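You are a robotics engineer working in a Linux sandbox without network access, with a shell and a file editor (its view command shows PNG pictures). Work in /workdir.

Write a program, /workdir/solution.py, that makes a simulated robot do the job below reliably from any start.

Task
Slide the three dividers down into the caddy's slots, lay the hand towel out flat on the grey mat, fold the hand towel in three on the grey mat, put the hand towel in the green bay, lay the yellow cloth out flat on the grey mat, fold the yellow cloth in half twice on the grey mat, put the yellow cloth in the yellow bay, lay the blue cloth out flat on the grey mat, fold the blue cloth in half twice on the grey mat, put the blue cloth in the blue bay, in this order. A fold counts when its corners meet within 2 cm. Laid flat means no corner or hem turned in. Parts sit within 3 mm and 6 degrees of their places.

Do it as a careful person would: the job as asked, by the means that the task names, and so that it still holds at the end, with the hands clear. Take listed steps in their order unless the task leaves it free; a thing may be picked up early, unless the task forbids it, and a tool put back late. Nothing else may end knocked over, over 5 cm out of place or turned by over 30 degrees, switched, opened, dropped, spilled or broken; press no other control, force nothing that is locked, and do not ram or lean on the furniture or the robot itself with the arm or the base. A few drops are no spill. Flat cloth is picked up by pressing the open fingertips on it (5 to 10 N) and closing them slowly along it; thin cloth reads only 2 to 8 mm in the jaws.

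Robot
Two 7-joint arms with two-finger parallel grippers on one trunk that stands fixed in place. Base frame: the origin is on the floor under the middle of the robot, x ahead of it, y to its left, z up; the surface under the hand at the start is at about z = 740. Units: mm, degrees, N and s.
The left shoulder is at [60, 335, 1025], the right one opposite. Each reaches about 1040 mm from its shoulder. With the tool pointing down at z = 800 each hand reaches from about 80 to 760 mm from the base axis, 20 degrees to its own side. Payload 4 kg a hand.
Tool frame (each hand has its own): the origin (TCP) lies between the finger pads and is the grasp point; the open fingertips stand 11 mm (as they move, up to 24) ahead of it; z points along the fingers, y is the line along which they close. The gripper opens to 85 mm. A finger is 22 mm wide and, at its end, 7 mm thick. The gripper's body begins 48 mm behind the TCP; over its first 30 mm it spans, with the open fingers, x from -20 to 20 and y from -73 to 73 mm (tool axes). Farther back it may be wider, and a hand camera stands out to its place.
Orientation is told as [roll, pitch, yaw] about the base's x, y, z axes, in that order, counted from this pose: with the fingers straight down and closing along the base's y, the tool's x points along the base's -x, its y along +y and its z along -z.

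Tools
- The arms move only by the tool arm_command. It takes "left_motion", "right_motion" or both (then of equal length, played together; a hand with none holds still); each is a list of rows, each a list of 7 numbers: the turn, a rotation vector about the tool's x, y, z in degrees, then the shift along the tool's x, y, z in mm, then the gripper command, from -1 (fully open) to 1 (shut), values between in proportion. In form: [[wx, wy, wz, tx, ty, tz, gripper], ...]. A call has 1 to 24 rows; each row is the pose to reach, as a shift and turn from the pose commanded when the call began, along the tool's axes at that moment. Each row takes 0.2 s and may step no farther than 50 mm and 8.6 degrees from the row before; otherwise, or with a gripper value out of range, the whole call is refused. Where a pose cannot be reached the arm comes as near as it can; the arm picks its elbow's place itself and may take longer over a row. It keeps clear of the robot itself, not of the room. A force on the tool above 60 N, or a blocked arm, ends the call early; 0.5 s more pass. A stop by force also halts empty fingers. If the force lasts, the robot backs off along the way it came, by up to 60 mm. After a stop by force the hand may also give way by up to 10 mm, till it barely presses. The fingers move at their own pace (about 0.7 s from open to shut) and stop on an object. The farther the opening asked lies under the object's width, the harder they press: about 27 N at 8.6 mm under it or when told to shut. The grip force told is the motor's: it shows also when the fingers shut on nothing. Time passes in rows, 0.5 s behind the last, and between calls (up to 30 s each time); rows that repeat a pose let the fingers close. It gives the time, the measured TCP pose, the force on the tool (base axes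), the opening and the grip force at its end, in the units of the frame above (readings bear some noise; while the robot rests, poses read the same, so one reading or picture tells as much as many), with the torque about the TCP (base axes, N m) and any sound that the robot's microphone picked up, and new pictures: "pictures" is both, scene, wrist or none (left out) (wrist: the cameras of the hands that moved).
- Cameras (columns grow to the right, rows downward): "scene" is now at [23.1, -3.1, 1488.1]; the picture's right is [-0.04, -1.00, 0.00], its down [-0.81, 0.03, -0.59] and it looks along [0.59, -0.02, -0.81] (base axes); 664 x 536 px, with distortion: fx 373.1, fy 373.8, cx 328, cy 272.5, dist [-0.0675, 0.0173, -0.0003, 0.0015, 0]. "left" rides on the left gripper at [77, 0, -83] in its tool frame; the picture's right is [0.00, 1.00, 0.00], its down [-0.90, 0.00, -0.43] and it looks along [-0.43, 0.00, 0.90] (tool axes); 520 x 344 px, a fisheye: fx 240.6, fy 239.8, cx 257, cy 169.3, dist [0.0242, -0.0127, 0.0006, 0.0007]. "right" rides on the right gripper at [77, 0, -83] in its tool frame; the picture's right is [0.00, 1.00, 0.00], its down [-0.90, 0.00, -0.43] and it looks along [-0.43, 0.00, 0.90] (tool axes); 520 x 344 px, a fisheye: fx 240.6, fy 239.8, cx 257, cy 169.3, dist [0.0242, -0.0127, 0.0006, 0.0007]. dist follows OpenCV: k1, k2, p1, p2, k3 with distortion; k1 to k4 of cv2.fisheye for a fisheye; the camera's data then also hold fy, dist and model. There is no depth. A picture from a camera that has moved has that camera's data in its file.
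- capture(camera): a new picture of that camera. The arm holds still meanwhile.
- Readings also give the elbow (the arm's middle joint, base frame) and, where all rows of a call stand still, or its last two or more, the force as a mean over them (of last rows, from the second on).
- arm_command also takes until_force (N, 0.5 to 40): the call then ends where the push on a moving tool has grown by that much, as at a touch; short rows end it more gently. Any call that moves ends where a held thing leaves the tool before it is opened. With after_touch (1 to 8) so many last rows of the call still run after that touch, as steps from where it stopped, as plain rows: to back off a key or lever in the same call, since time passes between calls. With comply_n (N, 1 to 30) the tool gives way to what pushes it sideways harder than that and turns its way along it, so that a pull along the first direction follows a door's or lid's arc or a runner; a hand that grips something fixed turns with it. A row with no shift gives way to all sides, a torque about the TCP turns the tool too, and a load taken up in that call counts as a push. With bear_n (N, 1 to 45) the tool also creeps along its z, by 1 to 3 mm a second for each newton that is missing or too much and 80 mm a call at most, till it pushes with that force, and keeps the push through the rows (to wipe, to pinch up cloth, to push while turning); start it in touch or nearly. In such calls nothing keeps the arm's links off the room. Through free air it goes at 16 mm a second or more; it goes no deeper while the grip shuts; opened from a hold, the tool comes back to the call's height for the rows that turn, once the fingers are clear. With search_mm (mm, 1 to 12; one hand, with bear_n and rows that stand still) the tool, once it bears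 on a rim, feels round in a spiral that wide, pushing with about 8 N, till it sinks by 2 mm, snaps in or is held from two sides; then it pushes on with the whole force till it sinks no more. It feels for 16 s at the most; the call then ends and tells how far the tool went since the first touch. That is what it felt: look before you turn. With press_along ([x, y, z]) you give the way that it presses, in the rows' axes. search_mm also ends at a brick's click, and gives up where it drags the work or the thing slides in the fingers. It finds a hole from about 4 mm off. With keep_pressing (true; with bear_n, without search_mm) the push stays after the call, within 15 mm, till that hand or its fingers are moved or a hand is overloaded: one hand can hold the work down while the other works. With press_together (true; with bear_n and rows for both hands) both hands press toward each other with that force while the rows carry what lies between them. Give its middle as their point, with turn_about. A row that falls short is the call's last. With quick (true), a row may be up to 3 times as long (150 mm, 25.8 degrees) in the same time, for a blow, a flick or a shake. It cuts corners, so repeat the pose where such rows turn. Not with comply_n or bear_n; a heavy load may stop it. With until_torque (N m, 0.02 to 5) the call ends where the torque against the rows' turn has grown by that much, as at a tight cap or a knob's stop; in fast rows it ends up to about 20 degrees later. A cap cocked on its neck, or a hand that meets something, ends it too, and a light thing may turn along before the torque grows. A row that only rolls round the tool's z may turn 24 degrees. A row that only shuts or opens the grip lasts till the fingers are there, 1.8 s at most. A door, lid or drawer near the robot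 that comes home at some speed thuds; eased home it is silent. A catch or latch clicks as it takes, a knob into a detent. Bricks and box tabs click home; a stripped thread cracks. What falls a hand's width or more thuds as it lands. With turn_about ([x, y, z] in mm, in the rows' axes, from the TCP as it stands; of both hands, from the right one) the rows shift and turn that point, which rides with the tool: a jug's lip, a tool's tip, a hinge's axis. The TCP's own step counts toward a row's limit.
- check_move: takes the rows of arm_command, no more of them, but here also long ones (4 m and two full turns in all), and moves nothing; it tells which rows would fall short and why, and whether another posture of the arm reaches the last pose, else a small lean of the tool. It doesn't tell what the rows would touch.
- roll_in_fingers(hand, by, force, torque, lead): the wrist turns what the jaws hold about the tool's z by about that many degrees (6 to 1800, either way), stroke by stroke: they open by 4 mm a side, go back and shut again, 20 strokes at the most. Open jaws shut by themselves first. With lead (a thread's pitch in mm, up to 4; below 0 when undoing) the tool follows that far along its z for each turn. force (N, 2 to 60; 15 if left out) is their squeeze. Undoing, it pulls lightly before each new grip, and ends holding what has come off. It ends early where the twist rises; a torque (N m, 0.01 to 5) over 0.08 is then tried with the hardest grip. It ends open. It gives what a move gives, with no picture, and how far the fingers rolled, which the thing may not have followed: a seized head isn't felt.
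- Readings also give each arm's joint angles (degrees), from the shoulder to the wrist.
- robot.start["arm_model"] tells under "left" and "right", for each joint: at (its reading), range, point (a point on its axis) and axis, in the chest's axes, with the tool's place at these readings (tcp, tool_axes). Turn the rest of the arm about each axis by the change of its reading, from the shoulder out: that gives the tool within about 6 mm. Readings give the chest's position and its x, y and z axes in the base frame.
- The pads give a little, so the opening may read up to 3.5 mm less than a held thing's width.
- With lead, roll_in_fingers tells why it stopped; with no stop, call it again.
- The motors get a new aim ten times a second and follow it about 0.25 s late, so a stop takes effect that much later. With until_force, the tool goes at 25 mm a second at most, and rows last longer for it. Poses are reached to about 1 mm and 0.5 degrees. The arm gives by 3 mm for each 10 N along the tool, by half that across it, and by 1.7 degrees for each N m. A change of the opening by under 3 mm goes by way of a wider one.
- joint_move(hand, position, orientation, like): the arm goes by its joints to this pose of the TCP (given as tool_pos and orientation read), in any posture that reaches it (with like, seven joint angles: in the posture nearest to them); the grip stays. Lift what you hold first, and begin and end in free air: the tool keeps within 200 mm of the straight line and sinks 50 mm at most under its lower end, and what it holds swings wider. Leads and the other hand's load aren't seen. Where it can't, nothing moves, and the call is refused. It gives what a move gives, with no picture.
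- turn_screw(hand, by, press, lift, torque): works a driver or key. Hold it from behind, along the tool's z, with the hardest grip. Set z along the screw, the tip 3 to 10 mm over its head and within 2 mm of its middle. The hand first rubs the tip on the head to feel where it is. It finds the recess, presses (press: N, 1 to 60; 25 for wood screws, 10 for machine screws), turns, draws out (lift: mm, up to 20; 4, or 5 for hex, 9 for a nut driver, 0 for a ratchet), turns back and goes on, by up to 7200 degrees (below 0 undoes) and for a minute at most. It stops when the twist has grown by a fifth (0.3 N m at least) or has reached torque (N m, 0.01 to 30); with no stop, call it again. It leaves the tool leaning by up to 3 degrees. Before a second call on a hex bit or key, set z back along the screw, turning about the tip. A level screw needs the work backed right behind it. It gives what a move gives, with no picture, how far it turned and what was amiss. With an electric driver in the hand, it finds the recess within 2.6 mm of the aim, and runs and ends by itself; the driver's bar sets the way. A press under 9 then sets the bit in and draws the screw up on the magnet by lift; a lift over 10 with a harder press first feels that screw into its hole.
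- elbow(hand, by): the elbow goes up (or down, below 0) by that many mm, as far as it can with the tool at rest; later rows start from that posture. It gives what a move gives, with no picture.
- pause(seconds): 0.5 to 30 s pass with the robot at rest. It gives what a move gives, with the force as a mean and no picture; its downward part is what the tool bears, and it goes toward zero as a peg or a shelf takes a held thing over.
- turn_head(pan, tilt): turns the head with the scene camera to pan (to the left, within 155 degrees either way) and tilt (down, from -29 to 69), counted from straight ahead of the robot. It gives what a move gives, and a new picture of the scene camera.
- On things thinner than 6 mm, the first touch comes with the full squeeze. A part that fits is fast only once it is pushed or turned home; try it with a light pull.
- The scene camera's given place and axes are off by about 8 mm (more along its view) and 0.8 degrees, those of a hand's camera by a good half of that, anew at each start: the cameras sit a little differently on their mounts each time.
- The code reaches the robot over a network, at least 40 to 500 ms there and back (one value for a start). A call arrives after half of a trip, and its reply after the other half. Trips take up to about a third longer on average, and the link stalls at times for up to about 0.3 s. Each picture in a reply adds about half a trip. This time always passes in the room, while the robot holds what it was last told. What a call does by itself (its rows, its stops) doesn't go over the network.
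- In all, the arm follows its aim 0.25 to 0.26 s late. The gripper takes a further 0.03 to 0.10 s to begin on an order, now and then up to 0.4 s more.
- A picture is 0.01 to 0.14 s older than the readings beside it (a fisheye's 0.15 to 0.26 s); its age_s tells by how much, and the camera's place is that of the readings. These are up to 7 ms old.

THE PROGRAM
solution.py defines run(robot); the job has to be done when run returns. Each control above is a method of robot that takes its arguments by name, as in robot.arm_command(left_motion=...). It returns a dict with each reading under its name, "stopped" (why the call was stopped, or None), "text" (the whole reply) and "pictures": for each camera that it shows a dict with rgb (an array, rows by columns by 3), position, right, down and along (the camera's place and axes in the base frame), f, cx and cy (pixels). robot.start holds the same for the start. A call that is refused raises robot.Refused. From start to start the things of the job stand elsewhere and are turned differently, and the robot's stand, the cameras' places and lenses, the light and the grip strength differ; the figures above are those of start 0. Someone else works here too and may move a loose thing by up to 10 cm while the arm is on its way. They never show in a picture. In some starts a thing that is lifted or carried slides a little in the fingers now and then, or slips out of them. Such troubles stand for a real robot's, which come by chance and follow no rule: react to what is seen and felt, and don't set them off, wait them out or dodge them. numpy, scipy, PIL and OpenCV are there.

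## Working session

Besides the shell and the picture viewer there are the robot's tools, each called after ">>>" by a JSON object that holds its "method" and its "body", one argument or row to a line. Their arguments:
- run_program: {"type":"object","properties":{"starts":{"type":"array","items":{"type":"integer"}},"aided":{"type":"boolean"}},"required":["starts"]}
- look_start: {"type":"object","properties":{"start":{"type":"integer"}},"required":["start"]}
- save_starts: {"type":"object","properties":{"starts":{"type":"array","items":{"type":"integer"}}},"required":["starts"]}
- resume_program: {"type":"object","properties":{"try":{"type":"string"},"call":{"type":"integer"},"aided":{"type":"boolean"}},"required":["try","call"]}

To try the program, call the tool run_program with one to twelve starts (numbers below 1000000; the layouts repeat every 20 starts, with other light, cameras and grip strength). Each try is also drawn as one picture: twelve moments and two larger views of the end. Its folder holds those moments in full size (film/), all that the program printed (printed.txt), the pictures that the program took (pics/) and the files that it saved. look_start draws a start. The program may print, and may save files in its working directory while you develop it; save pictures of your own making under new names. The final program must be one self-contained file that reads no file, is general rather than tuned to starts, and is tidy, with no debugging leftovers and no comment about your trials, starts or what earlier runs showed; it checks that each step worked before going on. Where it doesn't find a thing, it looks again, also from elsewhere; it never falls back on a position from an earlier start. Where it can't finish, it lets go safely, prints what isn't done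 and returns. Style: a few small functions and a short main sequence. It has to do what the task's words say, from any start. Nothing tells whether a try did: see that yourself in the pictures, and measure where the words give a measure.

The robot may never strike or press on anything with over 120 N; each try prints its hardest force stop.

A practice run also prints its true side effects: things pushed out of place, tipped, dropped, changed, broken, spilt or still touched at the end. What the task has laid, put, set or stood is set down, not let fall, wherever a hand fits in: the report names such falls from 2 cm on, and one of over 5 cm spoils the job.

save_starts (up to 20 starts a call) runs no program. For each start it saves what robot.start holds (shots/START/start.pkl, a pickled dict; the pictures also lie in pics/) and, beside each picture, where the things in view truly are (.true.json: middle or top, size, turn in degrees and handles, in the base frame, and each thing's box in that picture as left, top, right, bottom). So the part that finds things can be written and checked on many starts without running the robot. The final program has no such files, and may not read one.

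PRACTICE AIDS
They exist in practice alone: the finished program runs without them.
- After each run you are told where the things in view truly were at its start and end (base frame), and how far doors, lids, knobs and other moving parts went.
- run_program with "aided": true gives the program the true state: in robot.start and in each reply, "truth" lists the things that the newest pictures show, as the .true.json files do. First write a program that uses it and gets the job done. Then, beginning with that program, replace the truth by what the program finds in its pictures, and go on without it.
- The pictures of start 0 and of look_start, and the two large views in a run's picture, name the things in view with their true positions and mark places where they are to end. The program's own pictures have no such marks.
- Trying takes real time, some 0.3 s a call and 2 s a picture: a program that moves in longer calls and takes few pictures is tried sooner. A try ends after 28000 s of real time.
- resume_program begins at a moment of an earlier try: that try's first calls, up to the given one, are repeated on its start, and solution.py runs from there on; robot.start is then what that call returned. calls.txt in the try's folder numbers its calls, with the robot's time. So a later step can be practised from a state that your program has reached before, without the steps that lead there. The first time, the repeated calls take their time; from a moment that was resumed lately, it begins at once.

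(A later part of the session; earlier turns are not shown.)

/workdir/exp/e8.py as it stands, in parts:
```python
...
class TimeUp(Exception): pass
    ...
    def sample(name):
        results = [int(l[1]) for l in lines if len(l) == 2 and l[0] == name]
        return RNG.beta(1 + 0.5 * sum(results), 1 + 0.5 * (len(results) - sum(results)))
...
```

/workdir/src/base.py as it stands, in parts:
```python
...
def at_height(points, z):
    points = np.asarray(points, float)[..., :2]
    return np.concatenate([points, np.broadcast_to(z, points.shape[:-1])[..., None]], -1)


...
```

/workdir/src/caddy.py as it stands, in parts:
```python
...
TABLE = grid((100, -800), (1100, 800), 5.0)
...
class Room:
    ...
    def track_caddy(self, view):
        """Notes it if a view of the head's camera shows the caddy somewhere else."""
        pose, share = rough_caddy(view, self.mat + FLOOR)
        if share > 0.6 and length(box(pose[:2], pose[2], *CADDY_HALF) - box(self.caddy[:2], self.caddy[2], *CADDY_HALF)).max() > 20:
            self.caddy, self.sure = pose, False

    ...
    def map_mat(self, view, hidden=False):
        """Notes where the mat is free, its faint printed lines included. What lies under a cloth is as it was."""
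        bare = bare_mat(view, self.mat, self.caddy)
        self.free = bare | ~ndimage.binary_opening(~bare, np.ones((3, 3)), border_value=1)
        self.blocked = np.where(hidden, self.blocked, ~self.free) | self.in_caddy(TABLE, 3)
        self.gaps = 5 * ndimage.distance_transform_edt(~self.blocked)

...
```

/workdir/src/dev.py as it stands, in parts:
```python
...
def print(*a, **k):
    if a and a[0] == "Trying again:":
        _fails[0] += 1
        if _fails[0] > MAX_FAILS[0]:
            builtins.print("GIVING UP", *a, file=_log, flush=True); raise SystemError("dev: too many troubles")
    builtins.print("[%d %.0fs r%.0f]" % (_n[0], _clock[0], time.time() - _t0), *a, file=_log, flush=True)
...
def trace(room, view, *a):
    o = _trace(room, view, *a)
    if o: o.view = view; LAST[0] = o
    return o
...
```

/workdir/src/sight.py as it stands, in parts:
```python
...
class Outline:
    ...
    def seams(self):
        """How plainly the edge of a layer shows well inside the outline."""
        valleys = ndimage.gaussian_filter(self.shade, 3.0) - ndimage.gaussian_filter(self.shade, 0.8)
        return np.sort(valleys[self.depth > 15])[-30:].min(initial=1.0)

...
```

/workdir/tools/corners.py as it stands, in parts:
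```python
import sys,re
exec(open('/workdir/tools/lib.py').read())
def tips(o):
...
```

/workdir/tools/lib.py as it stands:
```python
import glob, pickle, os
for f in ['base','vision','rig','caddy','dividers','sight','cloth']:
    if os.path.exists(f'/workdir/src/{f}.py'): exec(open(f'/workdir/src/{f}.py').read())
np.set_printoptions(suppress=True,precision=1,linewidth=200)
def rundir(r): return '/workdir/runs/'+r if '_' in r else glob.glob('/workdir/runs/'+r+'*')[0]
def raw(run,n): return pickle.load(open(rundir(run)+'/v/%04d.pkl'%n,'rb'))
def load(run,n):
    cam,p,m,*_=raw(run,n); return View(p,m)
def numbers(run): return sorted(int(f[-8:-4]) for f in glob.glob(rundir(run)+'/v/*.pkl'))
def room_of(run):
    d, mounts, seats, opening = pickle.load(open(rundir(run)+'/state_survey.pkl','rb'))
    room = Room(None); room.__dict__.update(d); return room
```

View /workdir/view/m.png

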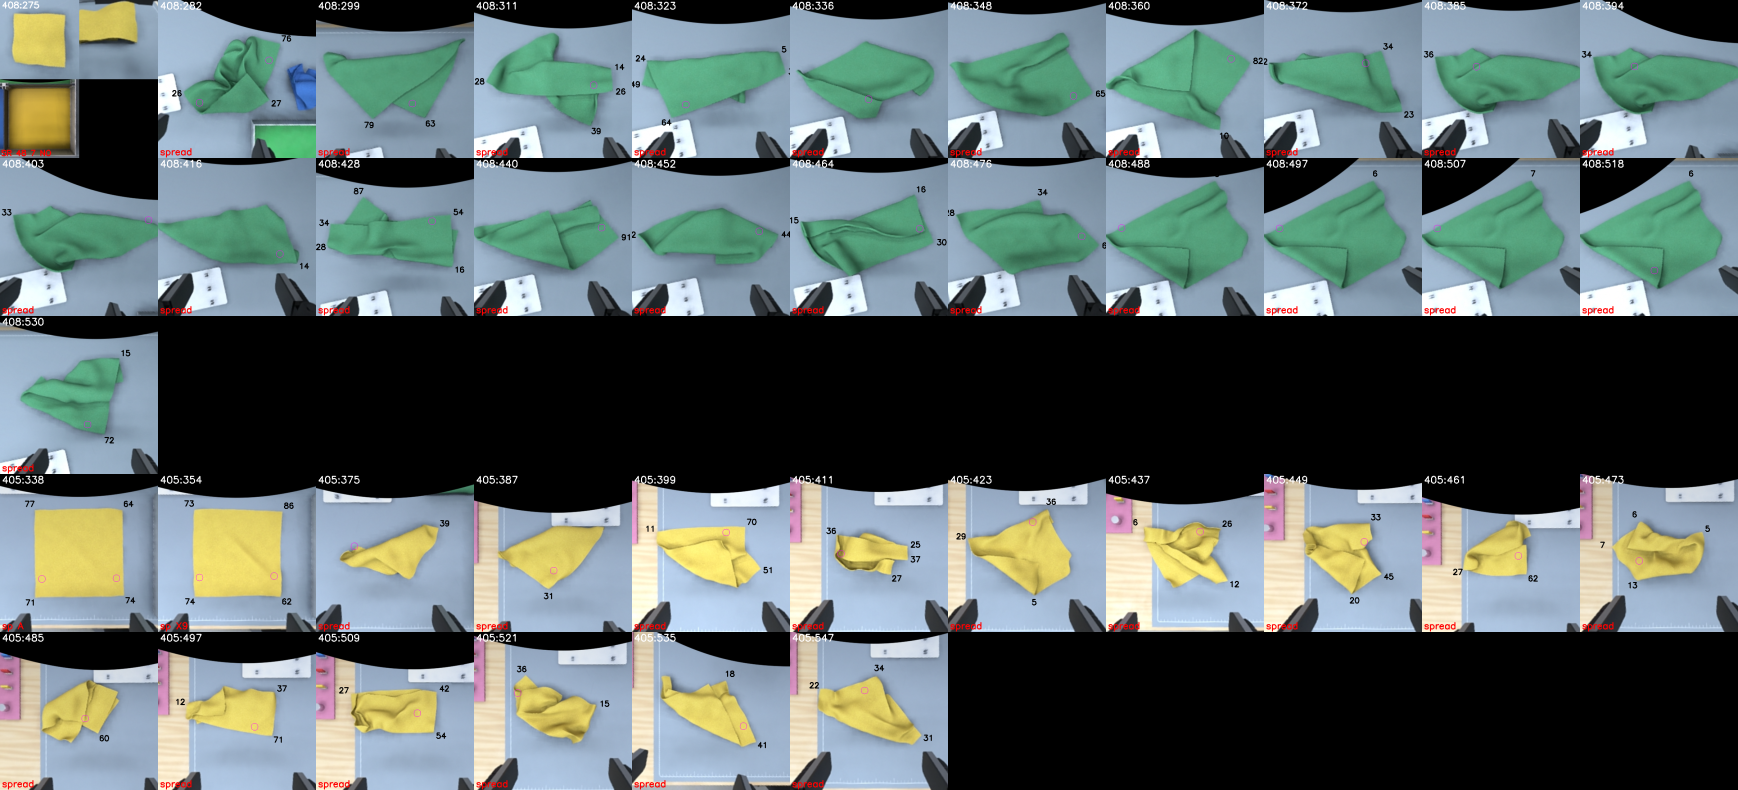

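```bash
cd /workdir && cat > /tmp/a1.py <<'EOF'
exec(open('/workdir/tools/lib.py').read())
import re
tiles=[]
for run,col,lo,hi in [('019_start405','yellow',355,380),('019_start412','blue',150,400),('019_start406','blue',200,400),('019_start411','yellow',270,330),('019_start410','yellow',440,520)]:
    room=room_of(run)
    for n in numbers(run):
        if lo<=n<=hi and raw(run,n)[0]=='scene':
            v=load(run,n); room.track_caddy(v); o=trace(room,v,col,TABLE)
            if not o: continue
            room.blocked[:]=False
            room.map_mat(v,ndimage.binary_dilation(o.mask,iterations=5))
            top=v.sample(v.rgb,at_height(TABLE,room.mat)).copy(); top[room.blocked]=top[room.blocked]//2+np.uint8([127,0,0])
            im=cv2.resize(top[::-1,::-1,::-1],None,fx=1.4,fy=1.4,interpolation=cv2.INTER_NEAREST); cv2.putText(im,'%s %d'%(run[-3:],n),(5,20),0,0.6,(0,0,0),2); tiles.append(im)
tiles=tiles[:12]; tiles+=[tiles[0]*0]*(-len(tiles)%4)
cv2.imwrite('/workdir/view/m.png',np.vstack([np.hstack(tiles[i:i+4]) for i in range(0,len(tiles),4)]))
EOF
python3 /tmp/a1.py; grep -h -E "CLASH|ROUTE" runs/019_start*/log.txt | cut -c1-260 | head -30
```

```text
[214 606s r1206] CLASH 2 {'right': ([317.0, 131.0, 1138.0, -0.0, -0.0, 35.0], [284.0, 146.0, 774.0, 45.0, 0.0, -360.0]), 'left': ([493.0, 308.0, 1136.0, 0.0, -0.0, -135.0], [526.0, 146.0, 774.0, -45.0, 0.0, 180.0])}
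[496 1351s r3032] CLASH -4 {'left': ([465.0, 278.0, 1136.0, -0.0, -5.0, -135.0], [537.0, 352.0, 1138.0, 0.0, 0.0, -135.0]), 'right': ([348.0, 162.0, 1140.0, -0.0, 2.0, -135.0], [273.0, 88.0, 1138.0, 0.0, 0.0, -135.0])}
[123 329s r546] CLASH 65 {'right': ([473.0, 124.0, 1060.0, 1.0, 3.0, -54.0], [292.0, 146.0, 774.0, -46.0, 0.0, -180.0]), 'left': ([340.0, 315.0, 1060.0, -8.0, 6.0, -54.0], [518.0, 147.0, 775.0, -43.0, -0.0, -180.0])}
[176 468s r844] CLASH -4 {'right': ([451.0, 136.0, 1061.0, 0.0, -7.0, 94.0], [486.0, 146.0, 774.0, -45.0, -8.0, 180.0]), 'left': ([438.0, 304.0, 1060.0, -0.0, 3.0, 93.0], [325.0, 146.0, 775.0, -45.0, 4.0, 180.0])}
[260 675s r1327] CLASH -5 {'right': ([374.0, 146.0, 1061.0, 1.0, -1.0, 32.0], [306.0, 150.0, 775.0, 45.0, 0.0, -360.0]), 'left': ([518.0, 294.0, 1062.0, 0.0, -1.0, -135.0], [504.0, 150.0, 775.0, -45.0, 0.0, -180.0])}
[335 848s r1696] CLASH -2 {'right': ([371.0, 145.0, 1061.0, -0.0, 7.0, -135.0], [503.0, 144.0, 772.0, 53.0, -10.0, -0.0]), 'left': ([522.0, 297.0, 1061.0, 0.0, 8.0, 45.0], [300.0, 148.0, 776.0, -38.0, 13.0, 180.0])}
[364 917s r1838] CLASH -1 {'left': ([457.0, 333.0, 1060.0, 0.0, 6.0, 84.0], [358.0, 231.0, 827.0, -9.0, 0.0, -180.0]), 'right': ([432.0, 108.0, 1060.0, 0.0, 6.0, -96.0], [563.0, 222.0, 822.0, 31.0, -28.0, 0.0])}
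[366 926s r1867] CLASH 18 {'left': ([357.0, 230.0, 827.0, -9.0, 0.0, -180.0], [353.0, 179.0, 770.0, -1.0, 11.0, -180.0]), 'right': ([561.0, 222.0, 824.0, 31.0, -28.0, 0.0], [571.0, 179.0, 770.0, 1.0, -3.0, 0.0])}
[400 1013s r2049] CLASH -2 {'left': ([443.0, 258.0, 775.0, 4.0, -10.0, 169.0], [521.0, 241.0, 1061.0, 1.0, -7.0, 225.0]), 'right': ([313.0, 252.0, 770.0, -4.0, 6.0, 20.0], [431.0, 150.0, 1061.0, 1.0, 1.0, -333.0])}
[452 1153s r2368] CLASH -4 {'left': ([363.0, 277.0, 1061.0, 6.0, 2.0, 100.0], [326.0, 151.0, 775.0, -45.0, 4.0, 180.0]), 'right': ([392.0, 112.0, 1061.0, 0.0, -10.0, 100.0], [486.0, 151.0, 775.0, -44.0, -10.0, 180.0])}
[510 1299s r2700] CLASH -4 {'left': ([404.0, 232.0, 774.0, 0.0, -22.0, -91.0], [405.0, 229.0, 777.0, -30.0, -24.0, -90.0]), 'right': ([406.0, 130.0, 771.0, 1.0, 17.0, -90.0], [404.0, 122.0, 778.0, -27.0, 19.0, -90.0])}
[545 1378s r2854] CLASH -3 {'left': ([382.0, 261.0, 776.0, 22.0, 18.0, 94.0], [323.0, -201.0, 920.0, 25.0, 19.0, 90.0]), 'right': ([391.0, 154.0, 773.0, 22.0, -22.0, 94.0], [324.0, -309.0, 919.0, 28.0, -23.0, 90.0])}
[121 346s r598] CLASH 3 {'left': ([445.0, 299.0, 1059.0, 0.0, 18.0, 63.0], [322.0, 109.0, 776.0, -35.0, 16.0, 180.0]), 'right': ([365.0, 142.0, 1059.0, 0.0, 19.0, -116.0], [477.0, 103.0, 771.0, 53.0, -21.0, 0.0])}
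[151 425s r770] CLASH -3 {'right': ([412.0, 116.0, 1060.0, -0.0, -0.0, 94.0], [505.0, 101.0, 774.0, -45.0, 0.0, 180.0]), 'left': ([397.0, 324.0, 1059.0, -0.0, 0.0, 94.0], [305.0, 101.0, 774.0, -45.0, 0.0, 180.0])}
[201 544s r1032] CLASH -5 {'left': ([484.0, 296.0, 1060.0, 0.0, -0.0, -135.0], [511.0, 101.0, 774.0, -44.0, -1.0, -180.0]), 'right': ([328.0, 143.0, 1060.0, 0.0, 0.0, 35.0], [299.0, 101.0, 774.0, 45.0, -1.0, -360.0])}
[234 625s r1224] CLASH -4 {'left': ([410.0, 307.0, 1061.0, -2.0, -6.0, -93.0], [488.0, 101.0, 774.0, -45.0, -7.0, -180.0]), 'right': ([401.0, 135.0, 1061.0, 0.0, 2.0, -93.0], [324.0, 101.0, 774.0, -45.0, 3.0, -180.0])}
[316 840s r1695] CLASH -2 {'left': ([408.0, 177.0, 776.0, -22.0, -27.0, -82.0], [365.0, 215.0, 917.0, -27.0, -24.0, -90.0]), 'right': ([425.0, 75.0, 774.0, -22.0, 11.0, -82.0], [365.0, 107.0, 918.0, -26.0, 19.0, -90.0])}
[364 960s r1984] CLASH 11 {'right': ([447.0, 155.0, 1060.0, -1.0, 8.0, -58.0], [332.0, 106.0, 774.0, -45.0, 6.0, -180.0]), 'left': ([367.0, 290.0, 1059.0, -10.0, -8.0, -58.0], [481.0, 106.0, 774.0, -44.0, -14.0, -180.0])}
[384 1014s r2097] CLASH -4 {'left': ([380.0, 311.0, 1060.0, -4.0, -4.0, -73.0], [494.0, 105.0, 774.0, -45.0, -0.0, -180.0]), 'right': ([434.0, 132.0, 1060.0, 0.0, 3.0, -73.0], [316.0, 105.0, 774.0, -45.0, 0.0, -180.0])}
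[428 1130s r2349] CLASH 0 {'left': ([403.0, 185.0, 773.0, -0.0, -35.0, -91.0], [445.0, 183.0, 776.0, -30.0, -24.0, -90.0]), 'right': ([406.0, 93.0, 768.0, -0.0, 2.0, -91.0], [443.0, 78.0, 777.0, -27.0, 20.0, -90.0])}
[445 1174s r2460] CLASH -2 {'left': ([419.0, 177.0, 776.0, 22.0, 20.0, 87.0], [273.0, -72.0, 919.0, 25.0, 20.0, 90.0]), 'right': ([414.0, 72.0, 774.0, 22.0, -21.0, 87.0], [274.0, -178.0, 918.0, 28.0, -24.0, 90.0])}
[564 1489s r3151] CLASH -5 {'left': ([404.0, 188.0, 774.0, 0.0, -27.0, -90.0], [480.0, 184.0, 776.0, -30.0, -24.0, -90.0]), 'right': ([405.0, 87.0, 770.0, 0.0, 11.0, -89.0], [479.0, 77.0, 777.0, -27.0, 20.0, -90.0])}
[576 1519s r3234] CLASH 0 {'left': ([472.0, 116.0, 774.0, -4.0, 4.0, 172.0], [450.0, 265.0, 1060.0, 0.0, -4.0, -135.0]), 'right': ([386.0, 148.0, 774.0, -4.0, -24.0, 0.0], [360.0, 175.0, 1060.0, 1.0, -4.0, 34.0])}
[578 1525s r3254] CLASH -4 {'left': ([449.0, 261.0, 1062.0, 0.0, -4.0, -135.0], [510.0, 325.0, 1060.0, 0.0, 0.0, -135.0]), 'right': ([362.0, 174.0, 1060.0, 1.0, -4.0, 34.0], [300.0, 115.0, 1060.0, 0.0, 0.0, 36.0])}
[236 662s r1341] CLASH -5 {'left': ([500.0, 206.0, 774.0, 4.0, 5.0, 5.0], [476.0, 291.0, 1061.0, 0.0, 10.0, 45.0]), 'right': ([292.0, 176.0, 773.0, -4.0, 8.0, -177.0], [334.0, 149.0, 1061.0, 0.0, 10.0, -135.0])}
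[238 667s r1361] CLASH 0 {'left': ([483.0, 299.0, 1060.0, -0.0, 7.0, 45.0], [297.0, 153.0, 776.0, -39.0, 10.0, 180.0]), 'right': ([326.0, 142.0, 1060.0, -0.0, 7.0, -135.0], [507.0, 149.0, 772.0, 53.0, -9.0, 0.0])}
[424 1138s r2455] CLASH 0 {'left': ([405.0, 330.0, 1061.0, -0.0, 7.0, 89.0], [301.0, 246.0, 826.0, -2.0, 2.0, -180.0]), 'right': ([402.0, 110.0, 1061.0, 0.0, 7.0, -90.0], [500.0, 235.0, 821.0, 29.0, -24.0, -0.0])}
[426 1148s r2488] CLASH 10 {'left': ([300.0, 246.0, 824.0, -2.0, 2.0, -180.0], [298.0, 183.0, 770.0, -6.0, 7.0, -180.0]), 'right': ([497.0, 234.0, 821.0, 28.0, -24.0, -0.0], [511.0, 184.0, 770.0, 3.0, 5.0, -0.0])}
[443 1194s r2589] CLASH -4 {'left': ([439.0, 394.0, 775.0, 4.0, -10.0, -104.0], [415.0, 288.0, 1060.0, 0.0, -15.0, -99.0]), 'right': ([418.0, 260.0, 771.0, 4.0, -3.0, -75.0], [395.0, 155.0, 1061.0, -0.0, 8.0, -99.0])}
[445 1200s r2610] CLASH -4 {'left': ([418.0, 307.0, 1060.0, 0.0, -11.0, -99.0], [486.0, 156.0, 775.0, -44.0, -8.0, -180.0]), 'right': ([392.0, 137.0, 1060.0, -0.0, 6.0, -99.0], [325.0, 156.0, 775.0, -45.0, 3.0, -180.0])}
```

View /workdir/view/m.png

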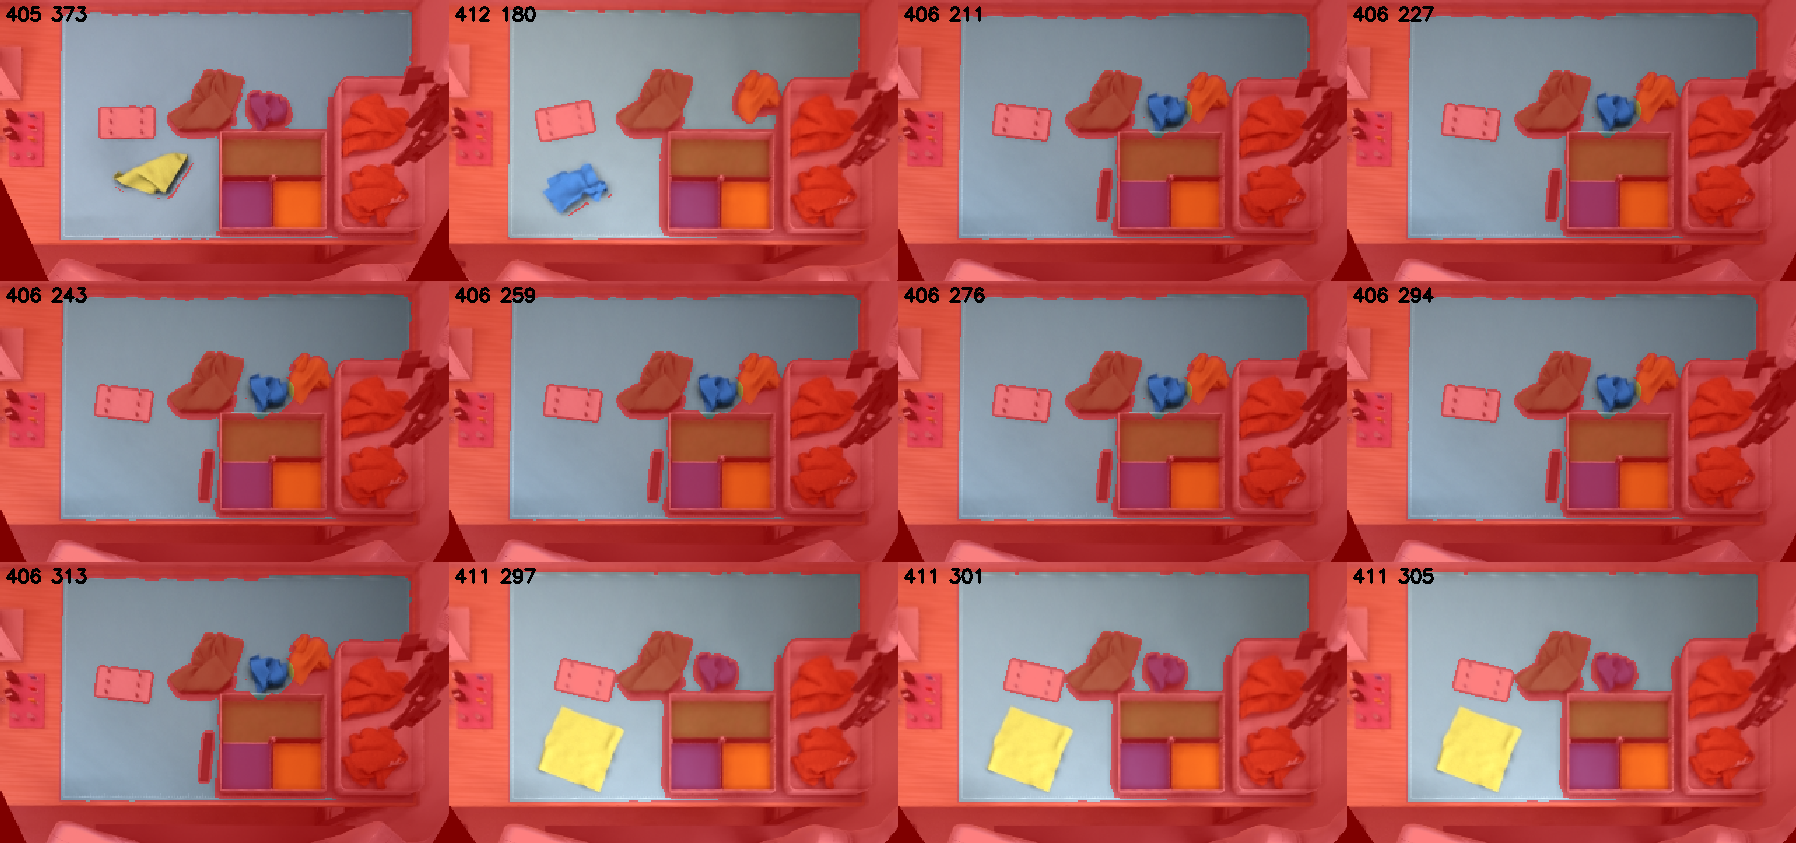

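```bash
cd /workdir && cat > tools/pick.py <<'EOF'
import sys,re,glob,cv2,numpy as np,os
# pick.py run regex cols scale : o/ tiles at the calls whose log line matches
run,rx,cols,sc=sys.argv[1],sys.argv[2],int(sys.argv[3]),float(sys.argv[4]); ims=[]
for d in sorted(glob.glob('/workdir/runs/%s_start*'%run)):
    fs=sorted(glob.glob(d+'/o/0*.png')); ns=[int(f[-8:-4]) for f in fs]
    for l in open(d+'/log.txt'):
        m=re.match(r'\[(\d+) ',l)
        if m and re.search(rx,l):
            k=[i for i,n in enumerate(ns) if n>=int(m[1])]
            if k: ims.append(cv2.resize(cv2.resize(cv2.imread(fs[k[0]]),(440,440)),None,fx=sc,fy=sc,interpolation=cv2.INTER_AREA))
ims+=[ims[0]*0]*(-len(ims)%cols)
cv2.imwrite('/workdir/view/m.png',np.vstack([np.hstack(ims[i:i+cols]) for i in range(0,len(ims),cols)]))
EOF
python3 tools/pick.py 019 "MOVED|STOWED" 5 0.85; grep -h -E "PINCH S|INBAY|MOVED|SEEN.*after (F2|F3|S)" runs/019_start*/log.txt | sed -E 's/\(\[[^]]*\], /(/g; s/r[0-9]+\]/]/' | cut -c1-150
```

```text
[180 513s ] SEEN green after F3 [105.5 256.6 123.7 256.6] misfit 7.9 share 0.349 at [404. 199.] seams 0.014
[284 783s ] SEEN green after F3 [108.6 257.2 122.6 259.3] misfit 8.8 share 0.353 at [399. 201.] seams 0.015
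[474 1293s ] SEEN green after F3 [126.2 248.5 119.1 257.8] misfit 9.8 share 0.368 at [403. 196.] seams 0.055
[519 1417s ] SEEN green after F3 [118.2 250.2 106.6 253.9] misfit 7.5 share 0.336 at [399. 200.] seams 0.013
[531 1444s ] PINCH SR 52 9 {'right': (9.5), 'left': (11.6)}
[542 1475s ] INBAY green [267.9 125.2 267.1 143.1] misfit 15.7 seams 0.070 at [-3.1 12.2] False
[209 559s ] SEEN yellow after F2 [121.4 125.3 119.2 127.3] misfit 5.0 share 0.256 at [359. 175.] seams 0.048
[515 1312s ] SEEN yellow after F2 [121.6 129.2 126.5 116.8] misfit 9.1 share 0.258 at [337. 174.] seams 0.017
[525 1332s ] PINCH S 48 7 {'left': (4.9), 'right': (4.3)}
[533 1352s ] SEEN yellow after S 48 7 [125.6 124.4 122.9 123.2] misfit 5.5 share 0.26 at [352. 207.] seams 0.012
[533 1352s ] MOVED yellow S 48 7 off [2. 2.]
[545 1378s ] PINCH SR 36 6.5 {'left': (6.4), 'right': (6.9)}
[553 1404s ] INBAY yellow [134.6 142.7 148.5 144.5] misfit 16.9 seams 0.079 at [ 3.9 -5.1] True
[304 817s ] SEEN blue after F2 [118.5 114.7 122.5 131. ] misfit 5.6 share 0.249 at [386. 115.] seams 0.017
[315 838s ] PINCH S 36 5 {'left': (3.0), 'right': (4.8)}
[323 860s ] SEEN blue after S 36 5 [124.5 121.9 125.3 128. ] misfit 12.9 share 0.263 at [396. 151.] seams 0.013
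[323 860s ] MOVED blue S 36 5 off [-9. -9.]
[335 889s ] PINCH SR 48 8 {'left': (2.4), 'right': (5.0)}
[339 896s ] INBAY blue None
[433 1144s ] SEEN blue after F2 [124.2 123.1 121.3 123.2] misfit 2.5 share 0.256 at [389. 126.] seams 0.012
[445 1174s ] PINCH SR 42 7 {'left': (4.9), 'right': (4.3)}
[452 1197s ] INBAY blue [137.6 145.6 155.3 145.7] misfit 18.4 seams 0.083 at [ 3.5 -3.4] True
[569 1503s ] SEEN yellow after F2 [120.  133.6 126.9 118.8] misfit 16.4 share 0.259 at [422. 128.] seams 0.015
[167 480s ] SEEN green after F3 [107.3 251.5 113.  262.8] misfit 5.7 share 0.336 at [402. 204.] seams 0.017
[179 508s ] PINCH SR 52 9 {'right': (9.3), 'left': (10.5)}
[189 539s ] INBAY green [258.  145.4 271.8 148.5] misfit 17.2 seams 0.152 at [-2.2  1.7] False
[360 978s ] SEEN blue after F2 [128.5 125.2 119.9 133.6] misfit 13.9 share 0.271 at [386. 181.] seams 0.015
[175 502s ] SEEN green after F3 [115.  254.  123.5 256.5] misfit 11.1 share 0.362 at [402. 213.] seams 0.027
[292 805s ] SEEN green after F3 [109.3 250.3 113.8 261.6] misfit 5.3 share 0.34 at [407. 220.] seams 0.016
[304 833s ] PINCH SR 52 9 {'right': (13.5), 'left': (12.1)}
[314 862s ] INBAY green [264.4 129.1 293.7 150.1] misfit 21.1 seams 0.071 at [ 4.9 -3.9] False
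[329 896s ] INBAY green [268.5 123.8 295.8 152.5] misfit 19.1 seams 0.067 at [ 4.1 -5.3] False
[473 1294s ] SEEN green after F3 [125.  249.4 108.7 264.9] misfit 9.5 share 0.355 at [406. 213.] seams 0.018
[242 650s ] SEEN yellow after F2 [123.1 122.5 121.6 120.3] misfit 5.1 share 0.251 at [394. 155.] seams 0.011
[252 670s ] PINCH S 48 8 {'left': (7.1), 'right': (6.3)}
[259 690s ] SEEN yellow after S 48 8 [124.8 128.2 121.3 116. ] misfit 4.9 share 0.253 at [388. 183.] seams 0.011
[259 690s ] MOVED yellow S 48 8 off [-17.  -2.]
[271 719s ] PINCH SR 48 7 {'left': (3.5), 'right': (8.7)}
[275 726s ] INBAY yellow None
[448 1256s ] SEEN blue after F2 [123.4 122.8 121.  122.8] misfit 2.8 share 0.254 at [404. 159.] seams 0.015
[459 1280s ] PINCH S 42 7 {'left': (2.8), 'right': (6.5)}
[463 1289s ] INBAY blue None
[170 526s ] SEEN green after F3 [104.6 254.7 113.2 257.3] misfit 5.5 share 0.333 at [411. 205.] seams 0.013
[182 557s ] PINCH SR 52 9 {'right': (11.7), 'left': (11.9)}
[191 587s ] INBAY green [267.6 143.5 277.7 138.6] misfit 17.8 seams 0.085 at [-0.5 -6.1] False
[434 1286s ] SEEN blue after F2 [124.5 125.2 122.1 122.9] misfit 2.5 share 0.259 at [411. 185.] seams 0.012
[444 1310s ] PINCH S 48 8 {'left': (6.4), 'right': (4.2)}
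[448 1318s ] INBAY blue None
[221 626s ] SEEN yellow after F2 [124.3 124.3 120.8 124.1] misfit 4.7 share 0.257 at [406. 178.] seams 0.014
[233 647s ] PINCH S 36 6.5 {'left': (14.7), 'right': (6.6)}
[241 668s ] SEEN yellow after S 36 6.5 [123.4  99.6 126.5 125.6] misfit 8.3 share 0.237 at [408. 217.] seams 0.019
[241 668s ] MOVED yellow S 36 6.5 off [3. 2.]
[247 681s ] INBAY yellow None
[535 1434s ] SEEN yellow after F2 [127.7 119.7 119.9 127.8] misfit 5.6 share 0.258 at [392. 177.] seams 0.011
[553 1478s ] INBAY yellow None
```

View /workdir/view/m.png

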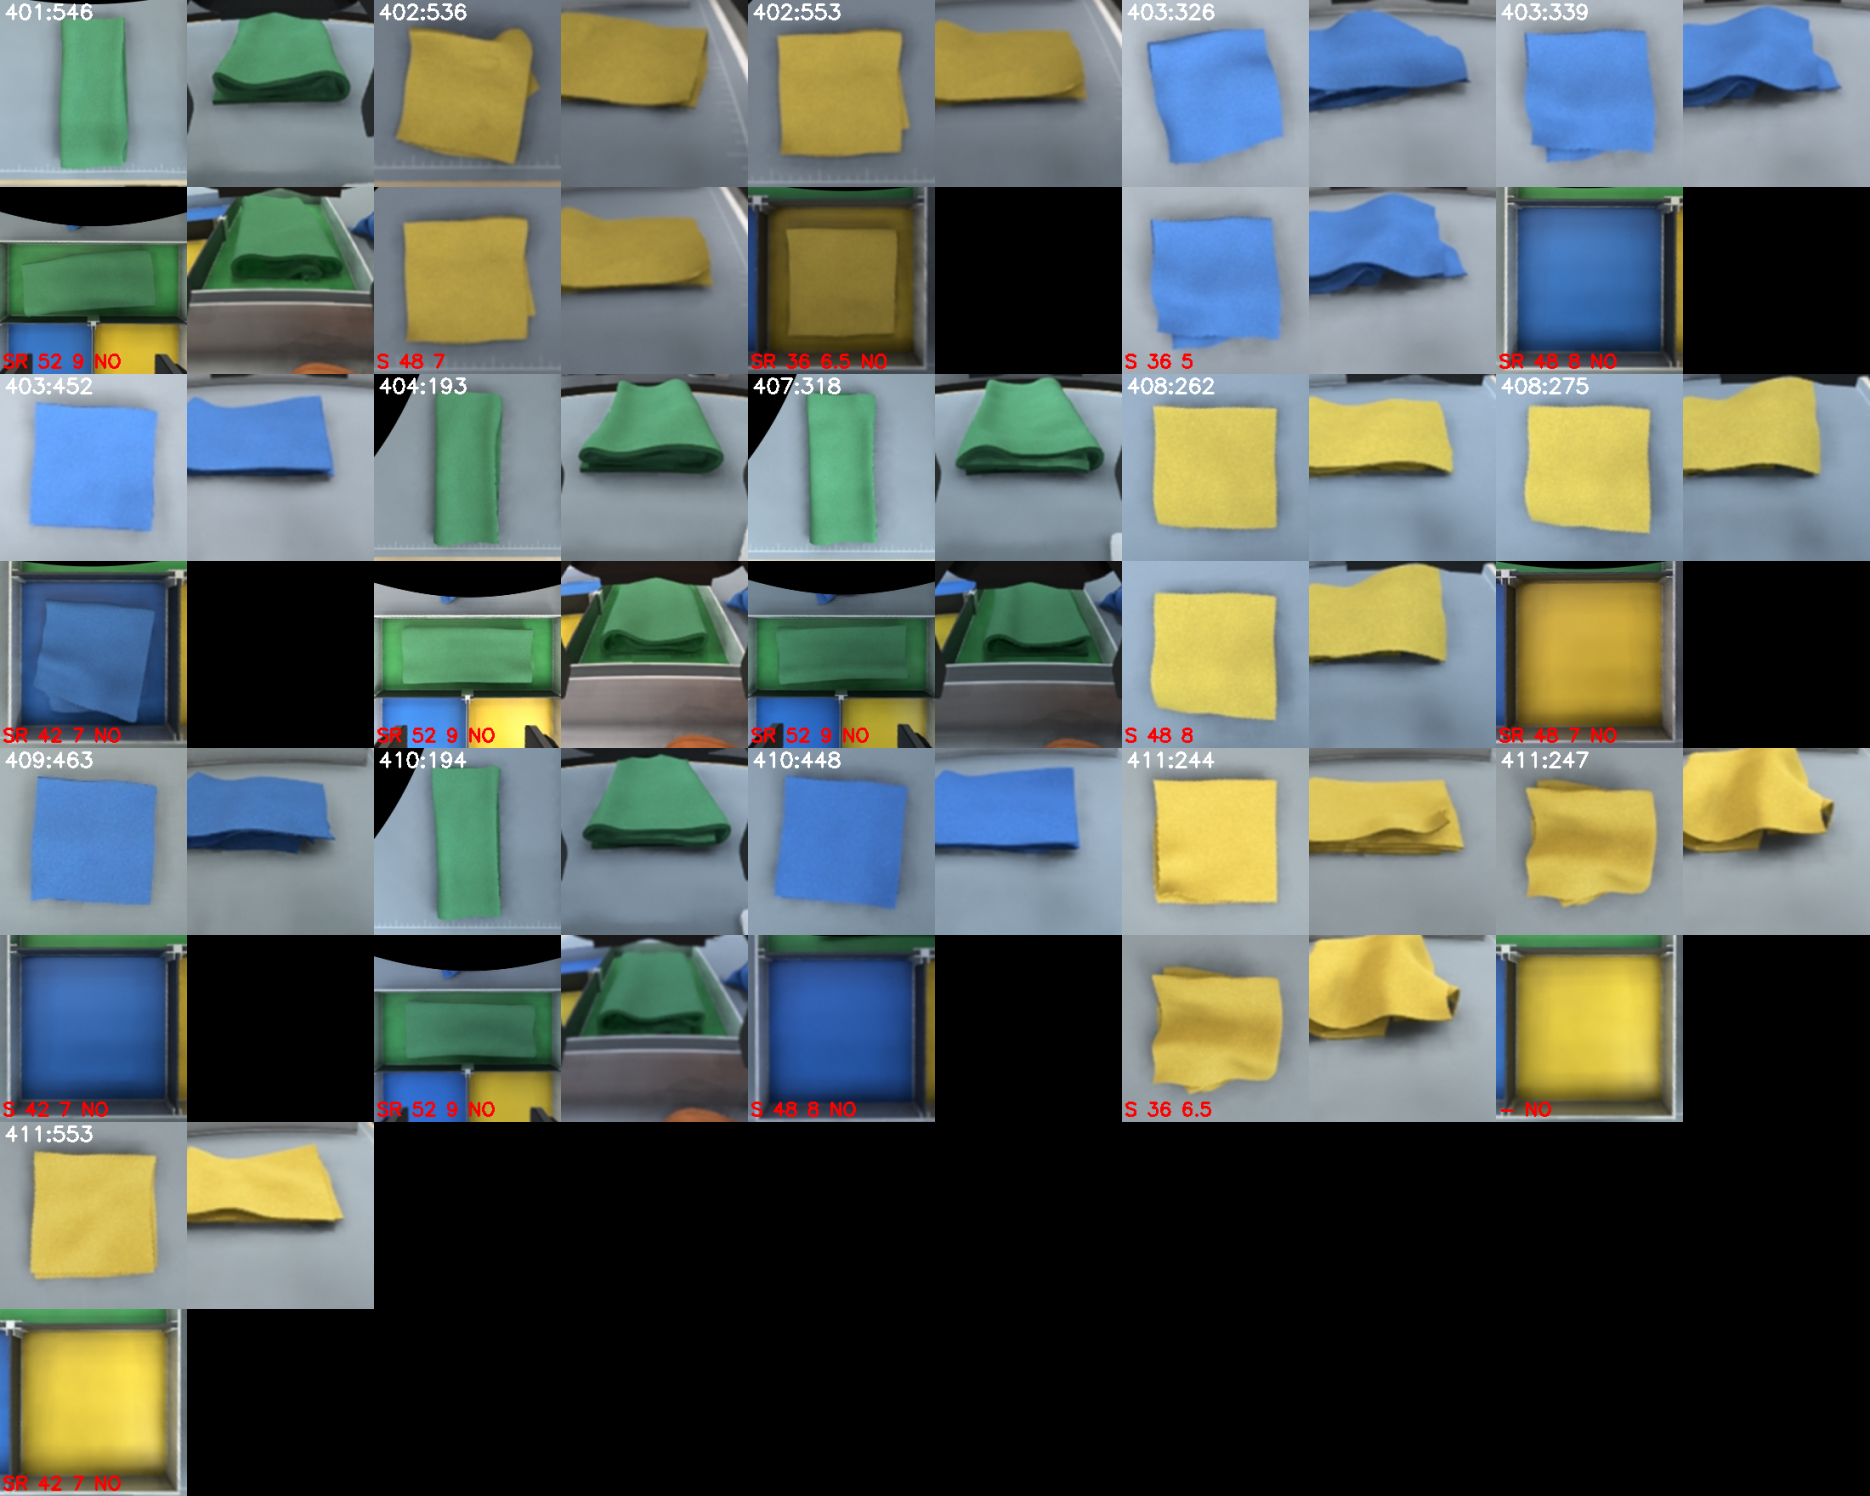

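```bash
cd /workdir && cat > /tmp/a2.py <<'EOF'
import re,glob,ast,sys
for run in ('018','019'):
  for d in sorted(glob.glob('/workdir/runs/%s_start*'%run)):
    spy={}
    for l in open(d+'/spy.txt'):
        m=re.findall(r'\(\[.*?\]\)',l)
        if len(m)==2: spy[int(l.split()[0])]=[ast.literal_eval(x) for x in m]
    L=open(d+'/log.txt').read().split('\n'); col=''
    for i,l in enumerate(L):
        m=re.search(r'SEEN (\w+)',l)
        if m: col=m[1]
        m=re.match(r'\[(\d+) .*PINCH (%s.*?) \{'%sys.argv[1],l)
        if m and col!='green' and int(m[1]) in spy:
            n=int(m[1]); h=spy[n]
            nxt=next((x for x in L[i+1:] if 'SEEN' in x or 'STOWED' in x),'')
            print(d[-3:],n,m[2].ljust(26),'|'.join('p%4.0f y%4.0f w%4.1f J7%5.0f'%(x[1][1],x[1][2],x[3],x[5][6]) for x in h),re.sub(r'.*?(\[[^\[]*\] misfit \S+).*?(seams.*)?$',r'\1 \2',nxt)[-52:])
EOF
python3 /tmp/a2.py S; python3 /tmp/a2.py F2
```

```text
301 85 S sp 48 4.5 20 30 low      p -27 y -93 w 8.5 J7  -60|p   7 y -94 w 4.6 J7   47 [123.  115.6 124.8 137.9] misfit 9.7 
301 98 S sp 64 5 16 20 low        p -27 y-100 w 3.8 J7  -50|p   7 y-100 w 8.0 J7   34 [112.8  92.3 120.9 126.8] misfit 14.7 
301 111 S sp 64 5 16 20 low        p -24 y -87 w 3.6 J7  -58|p  14 y -87 w 3.4 J7   51 [ 88.8  97.9 129.  123.1] misfit 13.0 
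301 125 S sp 48 4.5 20 30 up       p -24 y -85 w 2.2 J7  -62|p   8 y -84 w 4.4 J7   56 [121.7 109.8 133.7 109.9] misfit 8.6 
301 138 S sp 36 5 10 20 up         p -19 y -76 w 2.6 J7  -68|p  13 y -76 w 4.0 J7   65 [112.8 131.  155.4 107.5] misfit 20.3 
301 154 SR sp 36 5 10 20 low       p -18 y -88 w 2.5 J7  -60|p   0 y -88 w 4.0 J7   42 [160 386s r1039] STOWED blue SR sp 36 5 10 20 low
303 161 S sp 36 5 10 20 up         p -24 y -90 w 7.0 J7  -50|p  14 y -90 w 6.1 J7   56 [128.  120.1 122.1 126.2] misfit 6.3 
303 175 S sp 36 5 10 20 low        p -22 y -92 w 7.7 J7  -52|p  15 y -92 w 5.5 J7   51 [121.7 125.5 122.3 123. ] misfit 5.3 
303 189 S sp 48 4.5 20 30 up       p -22 y -92 w 6.3 J7  -57|p  15 y -91 w 6.0 J7   62 [125.3 129.4 120.4 126.2] misfit 10.8 
303 202 S sp 26 6 10 35 low        p -26 y -94 w 2.3 J7  -58|p  11 y -94 w 0.0 J7   54 [115.4 122.3 121.1 128. ] misfit 7.9 
303 217 S sp 64 5 16 20 up         p -29 y -94 w 4.3 J7  -37|p   6 y -93 w13.2 J7   48 [116.4 124.6 135.1 127.8] misfit 11.1 
303 242 SR sp 48 4.5 20 30 up      p   1 y  90 w 5.3 J7   75|p -26 y  90 w14.9 J7  -86 [248 591s r1537] STOWED yellow SR sp 48 4.5 20 30 up
304 319 S sp 48 7 10 20 low        p -25 y -89 w 4.8 J7  -59|p  12 y -90 w 4.7 J7   58 [124.4 129.  121.1 120.1] misfit 6.3 
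304 334 S sp 48 7 10 20 up         p -24 y -89 w12.6 J7  -53|p  14 y -89 w 6.3 J7   57 [126.5 127.3 117.  124.6] misfit 4.3 
304 347 S sp 48 4.5 10 20 up       p -37 y -91 w 4.5 J7  -42|p  -0 y -91 w 6.4 J7   45 [124.2 126.3 124.7 119.9] misfit 7.8 
304 361 S sp 36 5 10 20 up         p -27 y -80 w 3.3 J7  -55|p   6 y -80 w 0.0 J7   59 [120.  114.3 126.2 127.2] misfit 11.9 
304 376 S sp 26 6 10 35 low        p -26 y -91 w 2.6 J7  -54|p   7 y -90 w 0.0 J7   56 [116.6 114.5 130.7 133.7] misfit 12.6 
308 343 S sp 48 4.5 20 30 low      p -27 y -90 w 5.0 J7  -60|p   7 y -91 w 6.5 J7   50 [127.3 123.9 120.1 130.7] misfit 14.4 
308 356 S sp 36 5 10 20 up         p -26 y -98 w 4.2 J7  -53|p  12 y -98 w 9.3 J7   43 [132.5 128.6 130.3 123.8] misfit 10.6 
308 369 S sp 36 5 10 20 up         p -24 y -82 w 3.0 J7  -59|p   8 y -83 w 0.0 J7   53 [133.2 122.6 132.8 124.1] misfit 14.9 
308 536 S sp 48 4.5 20 30 low      p -10 y -94 w 7.4 J7  -75|p -10 y  86 w 4.2 J7 -116 [122.3 122.8 121.4 125.2] misfit 3.3 
308 550 S sp 26 6 10 35 low        p -11 y -92 w 5.2 J7  -78|p -10 y  88 w 4.4 J7 -128 
310 160 S sp 48 4.5 20 30 up       p -26 y -90 w 4.7 J7  -67|p   7 y -90 w 4.3 J7   50 [119.8 117.4 127.7 124.6] misfit 10.3 
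310 173 S sp 26 6 10 35 low        p -25 y -96 w 1.9 J7  -67|p   8 y -96 w 1.3 J7   44 [114.   97.8 153.6 148.4] misfit 26.3 
310 373 S sp 48 4.5 10 20 up       p -24 y -93 w 2.9 J7  -62|p  14 y -93 w 5.8 J7   56 [127.4 116.2 113.8 120. ] misfit 11.3 
310 389 S sp 64 5 16 20 up         p -37 y -94 w 4.6 J7  -42|p   1 y -94 w 4.7 J7   48 [110.1 120.3 121.4 120.6] misfit 8.5 
310 404 S sp 64 5 16 20 up         p -28 y -91 w 4.4 J7  -49|p   7 y -91 w10.5 J7   53 [108.7 120.3 119.1 117.1] misfit 15.8 
312 147 S sp 64 5 16 20 up         p -25 y -88 w 8.1 J7  -60|p   8 y -88 w 3.2 J7   55 [107.3 107.2 124.3 121.3] misfit 9.6 
312 160 S sp 48 4.5 20 30 up       p -27 y -84 w 6.5 J7  -61|p   7 y -83 w 3.2 J7   55 [ 90.4 131.4 135.5 140.4] misfit 7.4 
312 175 S sp 48 4.5 10 20 low      p -19 y -97 w 2.4 J7  -63|p  12 y -97 w 3.3 J7   50 [104.1 111.2 124.7 136.5] misfit 15.5 
312 188 S sp 36 5 10 20 low        p -27 y -97 w 3.6 J7  -58|p   6 y -97 w 2.4 J7   42 [109.7 129.1 125.2 135.4] misfit 8.2 
312 201 S sp 36 5 10 20 up         p -27 y -95 w 4.4 J7  -60|p   7 y -96 w12.1 J7   41 [111.1 137.  124.5 157.5] misfit 11.0 
312 219 SR sp 36 5 10 20 up        p  15 y  86 w 6.6 J7  101|p  48 y -94 w 6.3 J7  122 [225 547s r1553] STOWED yellow SR sp 36 5 10 20 up
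312 496 S sp 64 5 16 20 low        p -29 y -93 w 7.6 J7  -56|p   6 y -92 w 6.1 J7   46 [108.1 124.5 144.9 119.5] misfit 12.5 
312 511 S sp 36 5 10 20 up         p -17 y -86 w 3.0 J7  -68|p  10 y -86 w 1.6 J7   52 [116.3 123.4 132.8 136.3] misfit 11.4 
312 524 S sp 48 4.5 10 20 up       p -19 y -97 w 3.4 J7  -64|p  13 y -97 w 2.2 J7   47 [129.7 110.  129.6 129.6] misfit 9.9 
312 538 S sp 64 5 16 20 up         p -24 y -87 w 2.3 J7  -60|p   8 y -87 w 5.9 J7   56 [ 97.3 108.5 132.3 131.8] misfit 17.4 
312 551 S sp 36 5 10 20 low        p -20 y -84 w 2.4 J7  -70|p  14 y -84 w 3.3 J7   64 [101.5 110.3 128.6 139.8] misfit 22.3 
402 525 S 48 7                     p -28 y -92 w 4.9 J7  -42|p   6 y -93 w 4.3 J7   42 [125.6 124.4 122.9 123.2] misfit 5.5 seams 0.012
402 545 SR 36 6.5                  p  18 y  94 w 6.4 J7  114|p -22 y  94 w 6.9 J7 -101 [553 1404s r2941] NOT-STOWED yellow SR 36 6.5
403 315 S 36 5                     p -27 y -82 w 3.0 J7  -51|p  11 y -82 w 4.8 J7   66 [124.5 121.9 125.3 128. ] misfit 12.9 seams 0.013
403 335 SR 48 8                    p  17 y  92 w 2.4 J7   98|p -21 y  92 w 5.0 J7  -99 [339 896s r1834] NOT-STOWED blue SR 48 8
403 445 SR 42 7                    p  20 y  87 w 4.9 J7   96|p -21 y  87 w 4.3 J7 -102 [452 1197s r2563] NOT-STOWED blue SR 42 7
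408 252 S 48 8                     p -30 y -90 w 7.1 J7  -51|p   8 y -90 w 6.3 J7   54 [124.8 128.2 121.3 116. ] misfit 4.9 seams 0.011
408 271 SR 48 7                    p  19 y  90 w 3.5 J7  106|p -22 y  90 w 8.7 J7 -104 [275 726s r1360] NOT-STOWED yellow SR 48 7
409 459 S 42 7                     p -31 y -94 w 2.8 J7  -45|p   6 y -93 w 6.5 J7   50 [463 1289s r2755] NOT-STOWED blue S 42 7
410 444 S 48 8                     p -29 y -94 w 6.4 J7  -48|p   7 y -94 w 4.2 J7   49 [448 1318s r2724] NOT-STOWED blue S 48 8
411 233 S 36 6.5                   p -31 y -89 w14.7 J7  -45|p   6 y -89 w 6.6 J7   53 [123.4  99.6 126.5 125.6] misfit 8.3 seams 0.019
301 72 F2                         p -29 y -92 w 3.0 J7  -26|p   6 y -91 w 4.5 J7   39 [125.1 118.2 122.6 128.5] misfit 4.6 
303 147 F2                         p -29 y -90 w 6.0 J7  -16|p   6 y -90 w 4.4 J7   40 [121.2 116.5 120.  122.8] misfit 5.1 
304 306 F2                         p -29 y -91 w 5.8 J7  -21|p   6 y -90 w 4.9 J7   38 [129.1 125.3 121.7 123.5] misfit 5.3 
306 63 F2                         p -28 y -89 w 6.5 J7  -26|p   6 y -89 w 4.4 J7   44 [ 93.1 117.  126.8 130.5] misfit 11.6 
306 315 F2                         p -28 y -91 w 3.3 J7  -25|p   6 y -90 w 4.4 J7   49 [125.8 132.1 121.2 121.8] misfit 5.3 
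308 330 F2                         p -28 y -90 w 6.7 J7  -26|p   6 y -90 w 4.3 J7   42 [123.1 122.9 123.1 125.1] misfit 4.2 
308 519 F2                         p -10 y -90 w 4.8 J7  -61|p -10 y  89 w 5.4 J7 -112 [125.5 121.5 120.4 126.6] misfit 5.6 
309 165 F2                         p -24 y -90 w 2.5 J7  -32|p  14 y -90 w 3.8 J7   46 [115.3 126.8 122.8 142.9] misfit 14.4 
310 147 F2                         p -29 y -91 w 4.9 J7  -36|p   6 y -91 w 4.5 J7   39 [121.8 123.7 122.9 122.3] misfit 4.8 
310 360 F2                         p -29 y -91 w 4.5 J7  -28|p   6 y -90 w 4.3 J7   43 [121.6 122.7 119.2 124. ] misfit 3.6 
312 134 F2                         p -30 y -91 w 4.7 J7  -30|p   6 y -91 w 3.7 J7   35 [117.6 121.7 124.3 121.9] misfit 6.2 
312 483 F2                         p -29 y -88 w 5.2 J7  -24|p   6 y -88 w 3.7 J7   39 [129.6 123.5 121.2 122.8] misfit 8.0 
402 203 F2                         p -24 y -90 w 5.1 J7  -35|p  14 y -90 w 3.7 J7   37 [121.4 125.3 119.2 127.3] misfit 5.0 seams 0.048
402 510 F2                         p -22 y -91 w 2.6 J7  -33|p  17 y -90 w 5.3 J7   37 [121.6 129.2 126.5 116.8] misfit 9.1 seams 0.017
403 299 F2                         p -27 y -90 w 2.0 J7  -22|p  11 y -90 w 5.0 J7   37 [118.5 114.7 122.5 131. ] misfit 5.6 seams 0.017
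403 428 F2                         p -35 y -91 w 5.1 J7  -24|p   2 y -91 w 4.2 J7   38 [124.2 123.1 121.3 123.2] misfit 2.5 seams 0.012
403 564 F2                         p -27 y -90 w 2.3 J7  -46|p  11 y -89 w 4.2 J7   46 [120.  133.6 126.9 118.8] misfit 16.4 seams 0.015
404 355 F2                         p -35 y -88 w 2.4 J7  -14|p   1 y -88 w 5.8 J7   39 [128.5 125.2 119.9 133.6] misfit 13.9 seams 0.015
408 237 F2                         p -27 y -90 w 6.5 J7  -34|p  11 y -89 w 6.1 J7   50 [123.1 122.5 121.6 120.3] misfit 5.1 seams 0.011
409 443 F2                         p -27 y -90 w 4.0 J7  -20|p  12 y -90 w 4.7 J7   48 [123.4 122.8 121.  122.8] misfit 2.8 seams 0.015
410 429 F2                         p -36 y -89 w 4.3 J7  -13|p   0 y -88 w 3.9 J7   41 [124.5 125.2 122.1 122.9] misfit 2.5 seams 0.012
411 216 F2                         p -35 y -91 w 5.3 J7  -12|p   2 y -91 w 4.4 J7   39 [124.3 124.3 120.8 124.1] misfit 4.7 seams 0.014
411 530 F2                         p -25 y -88 w 5.8 J7  -30|p  14 y -88 w 4.0 J7   42 [127.7 119.7 119.9 127.8] misfit 5.6 seams 0.011
```

```bash
cd /workdir && python3 tools/pick.py 017 "STOWED (blue|yellow)" 6 0.62
```

```text
(no output)
```

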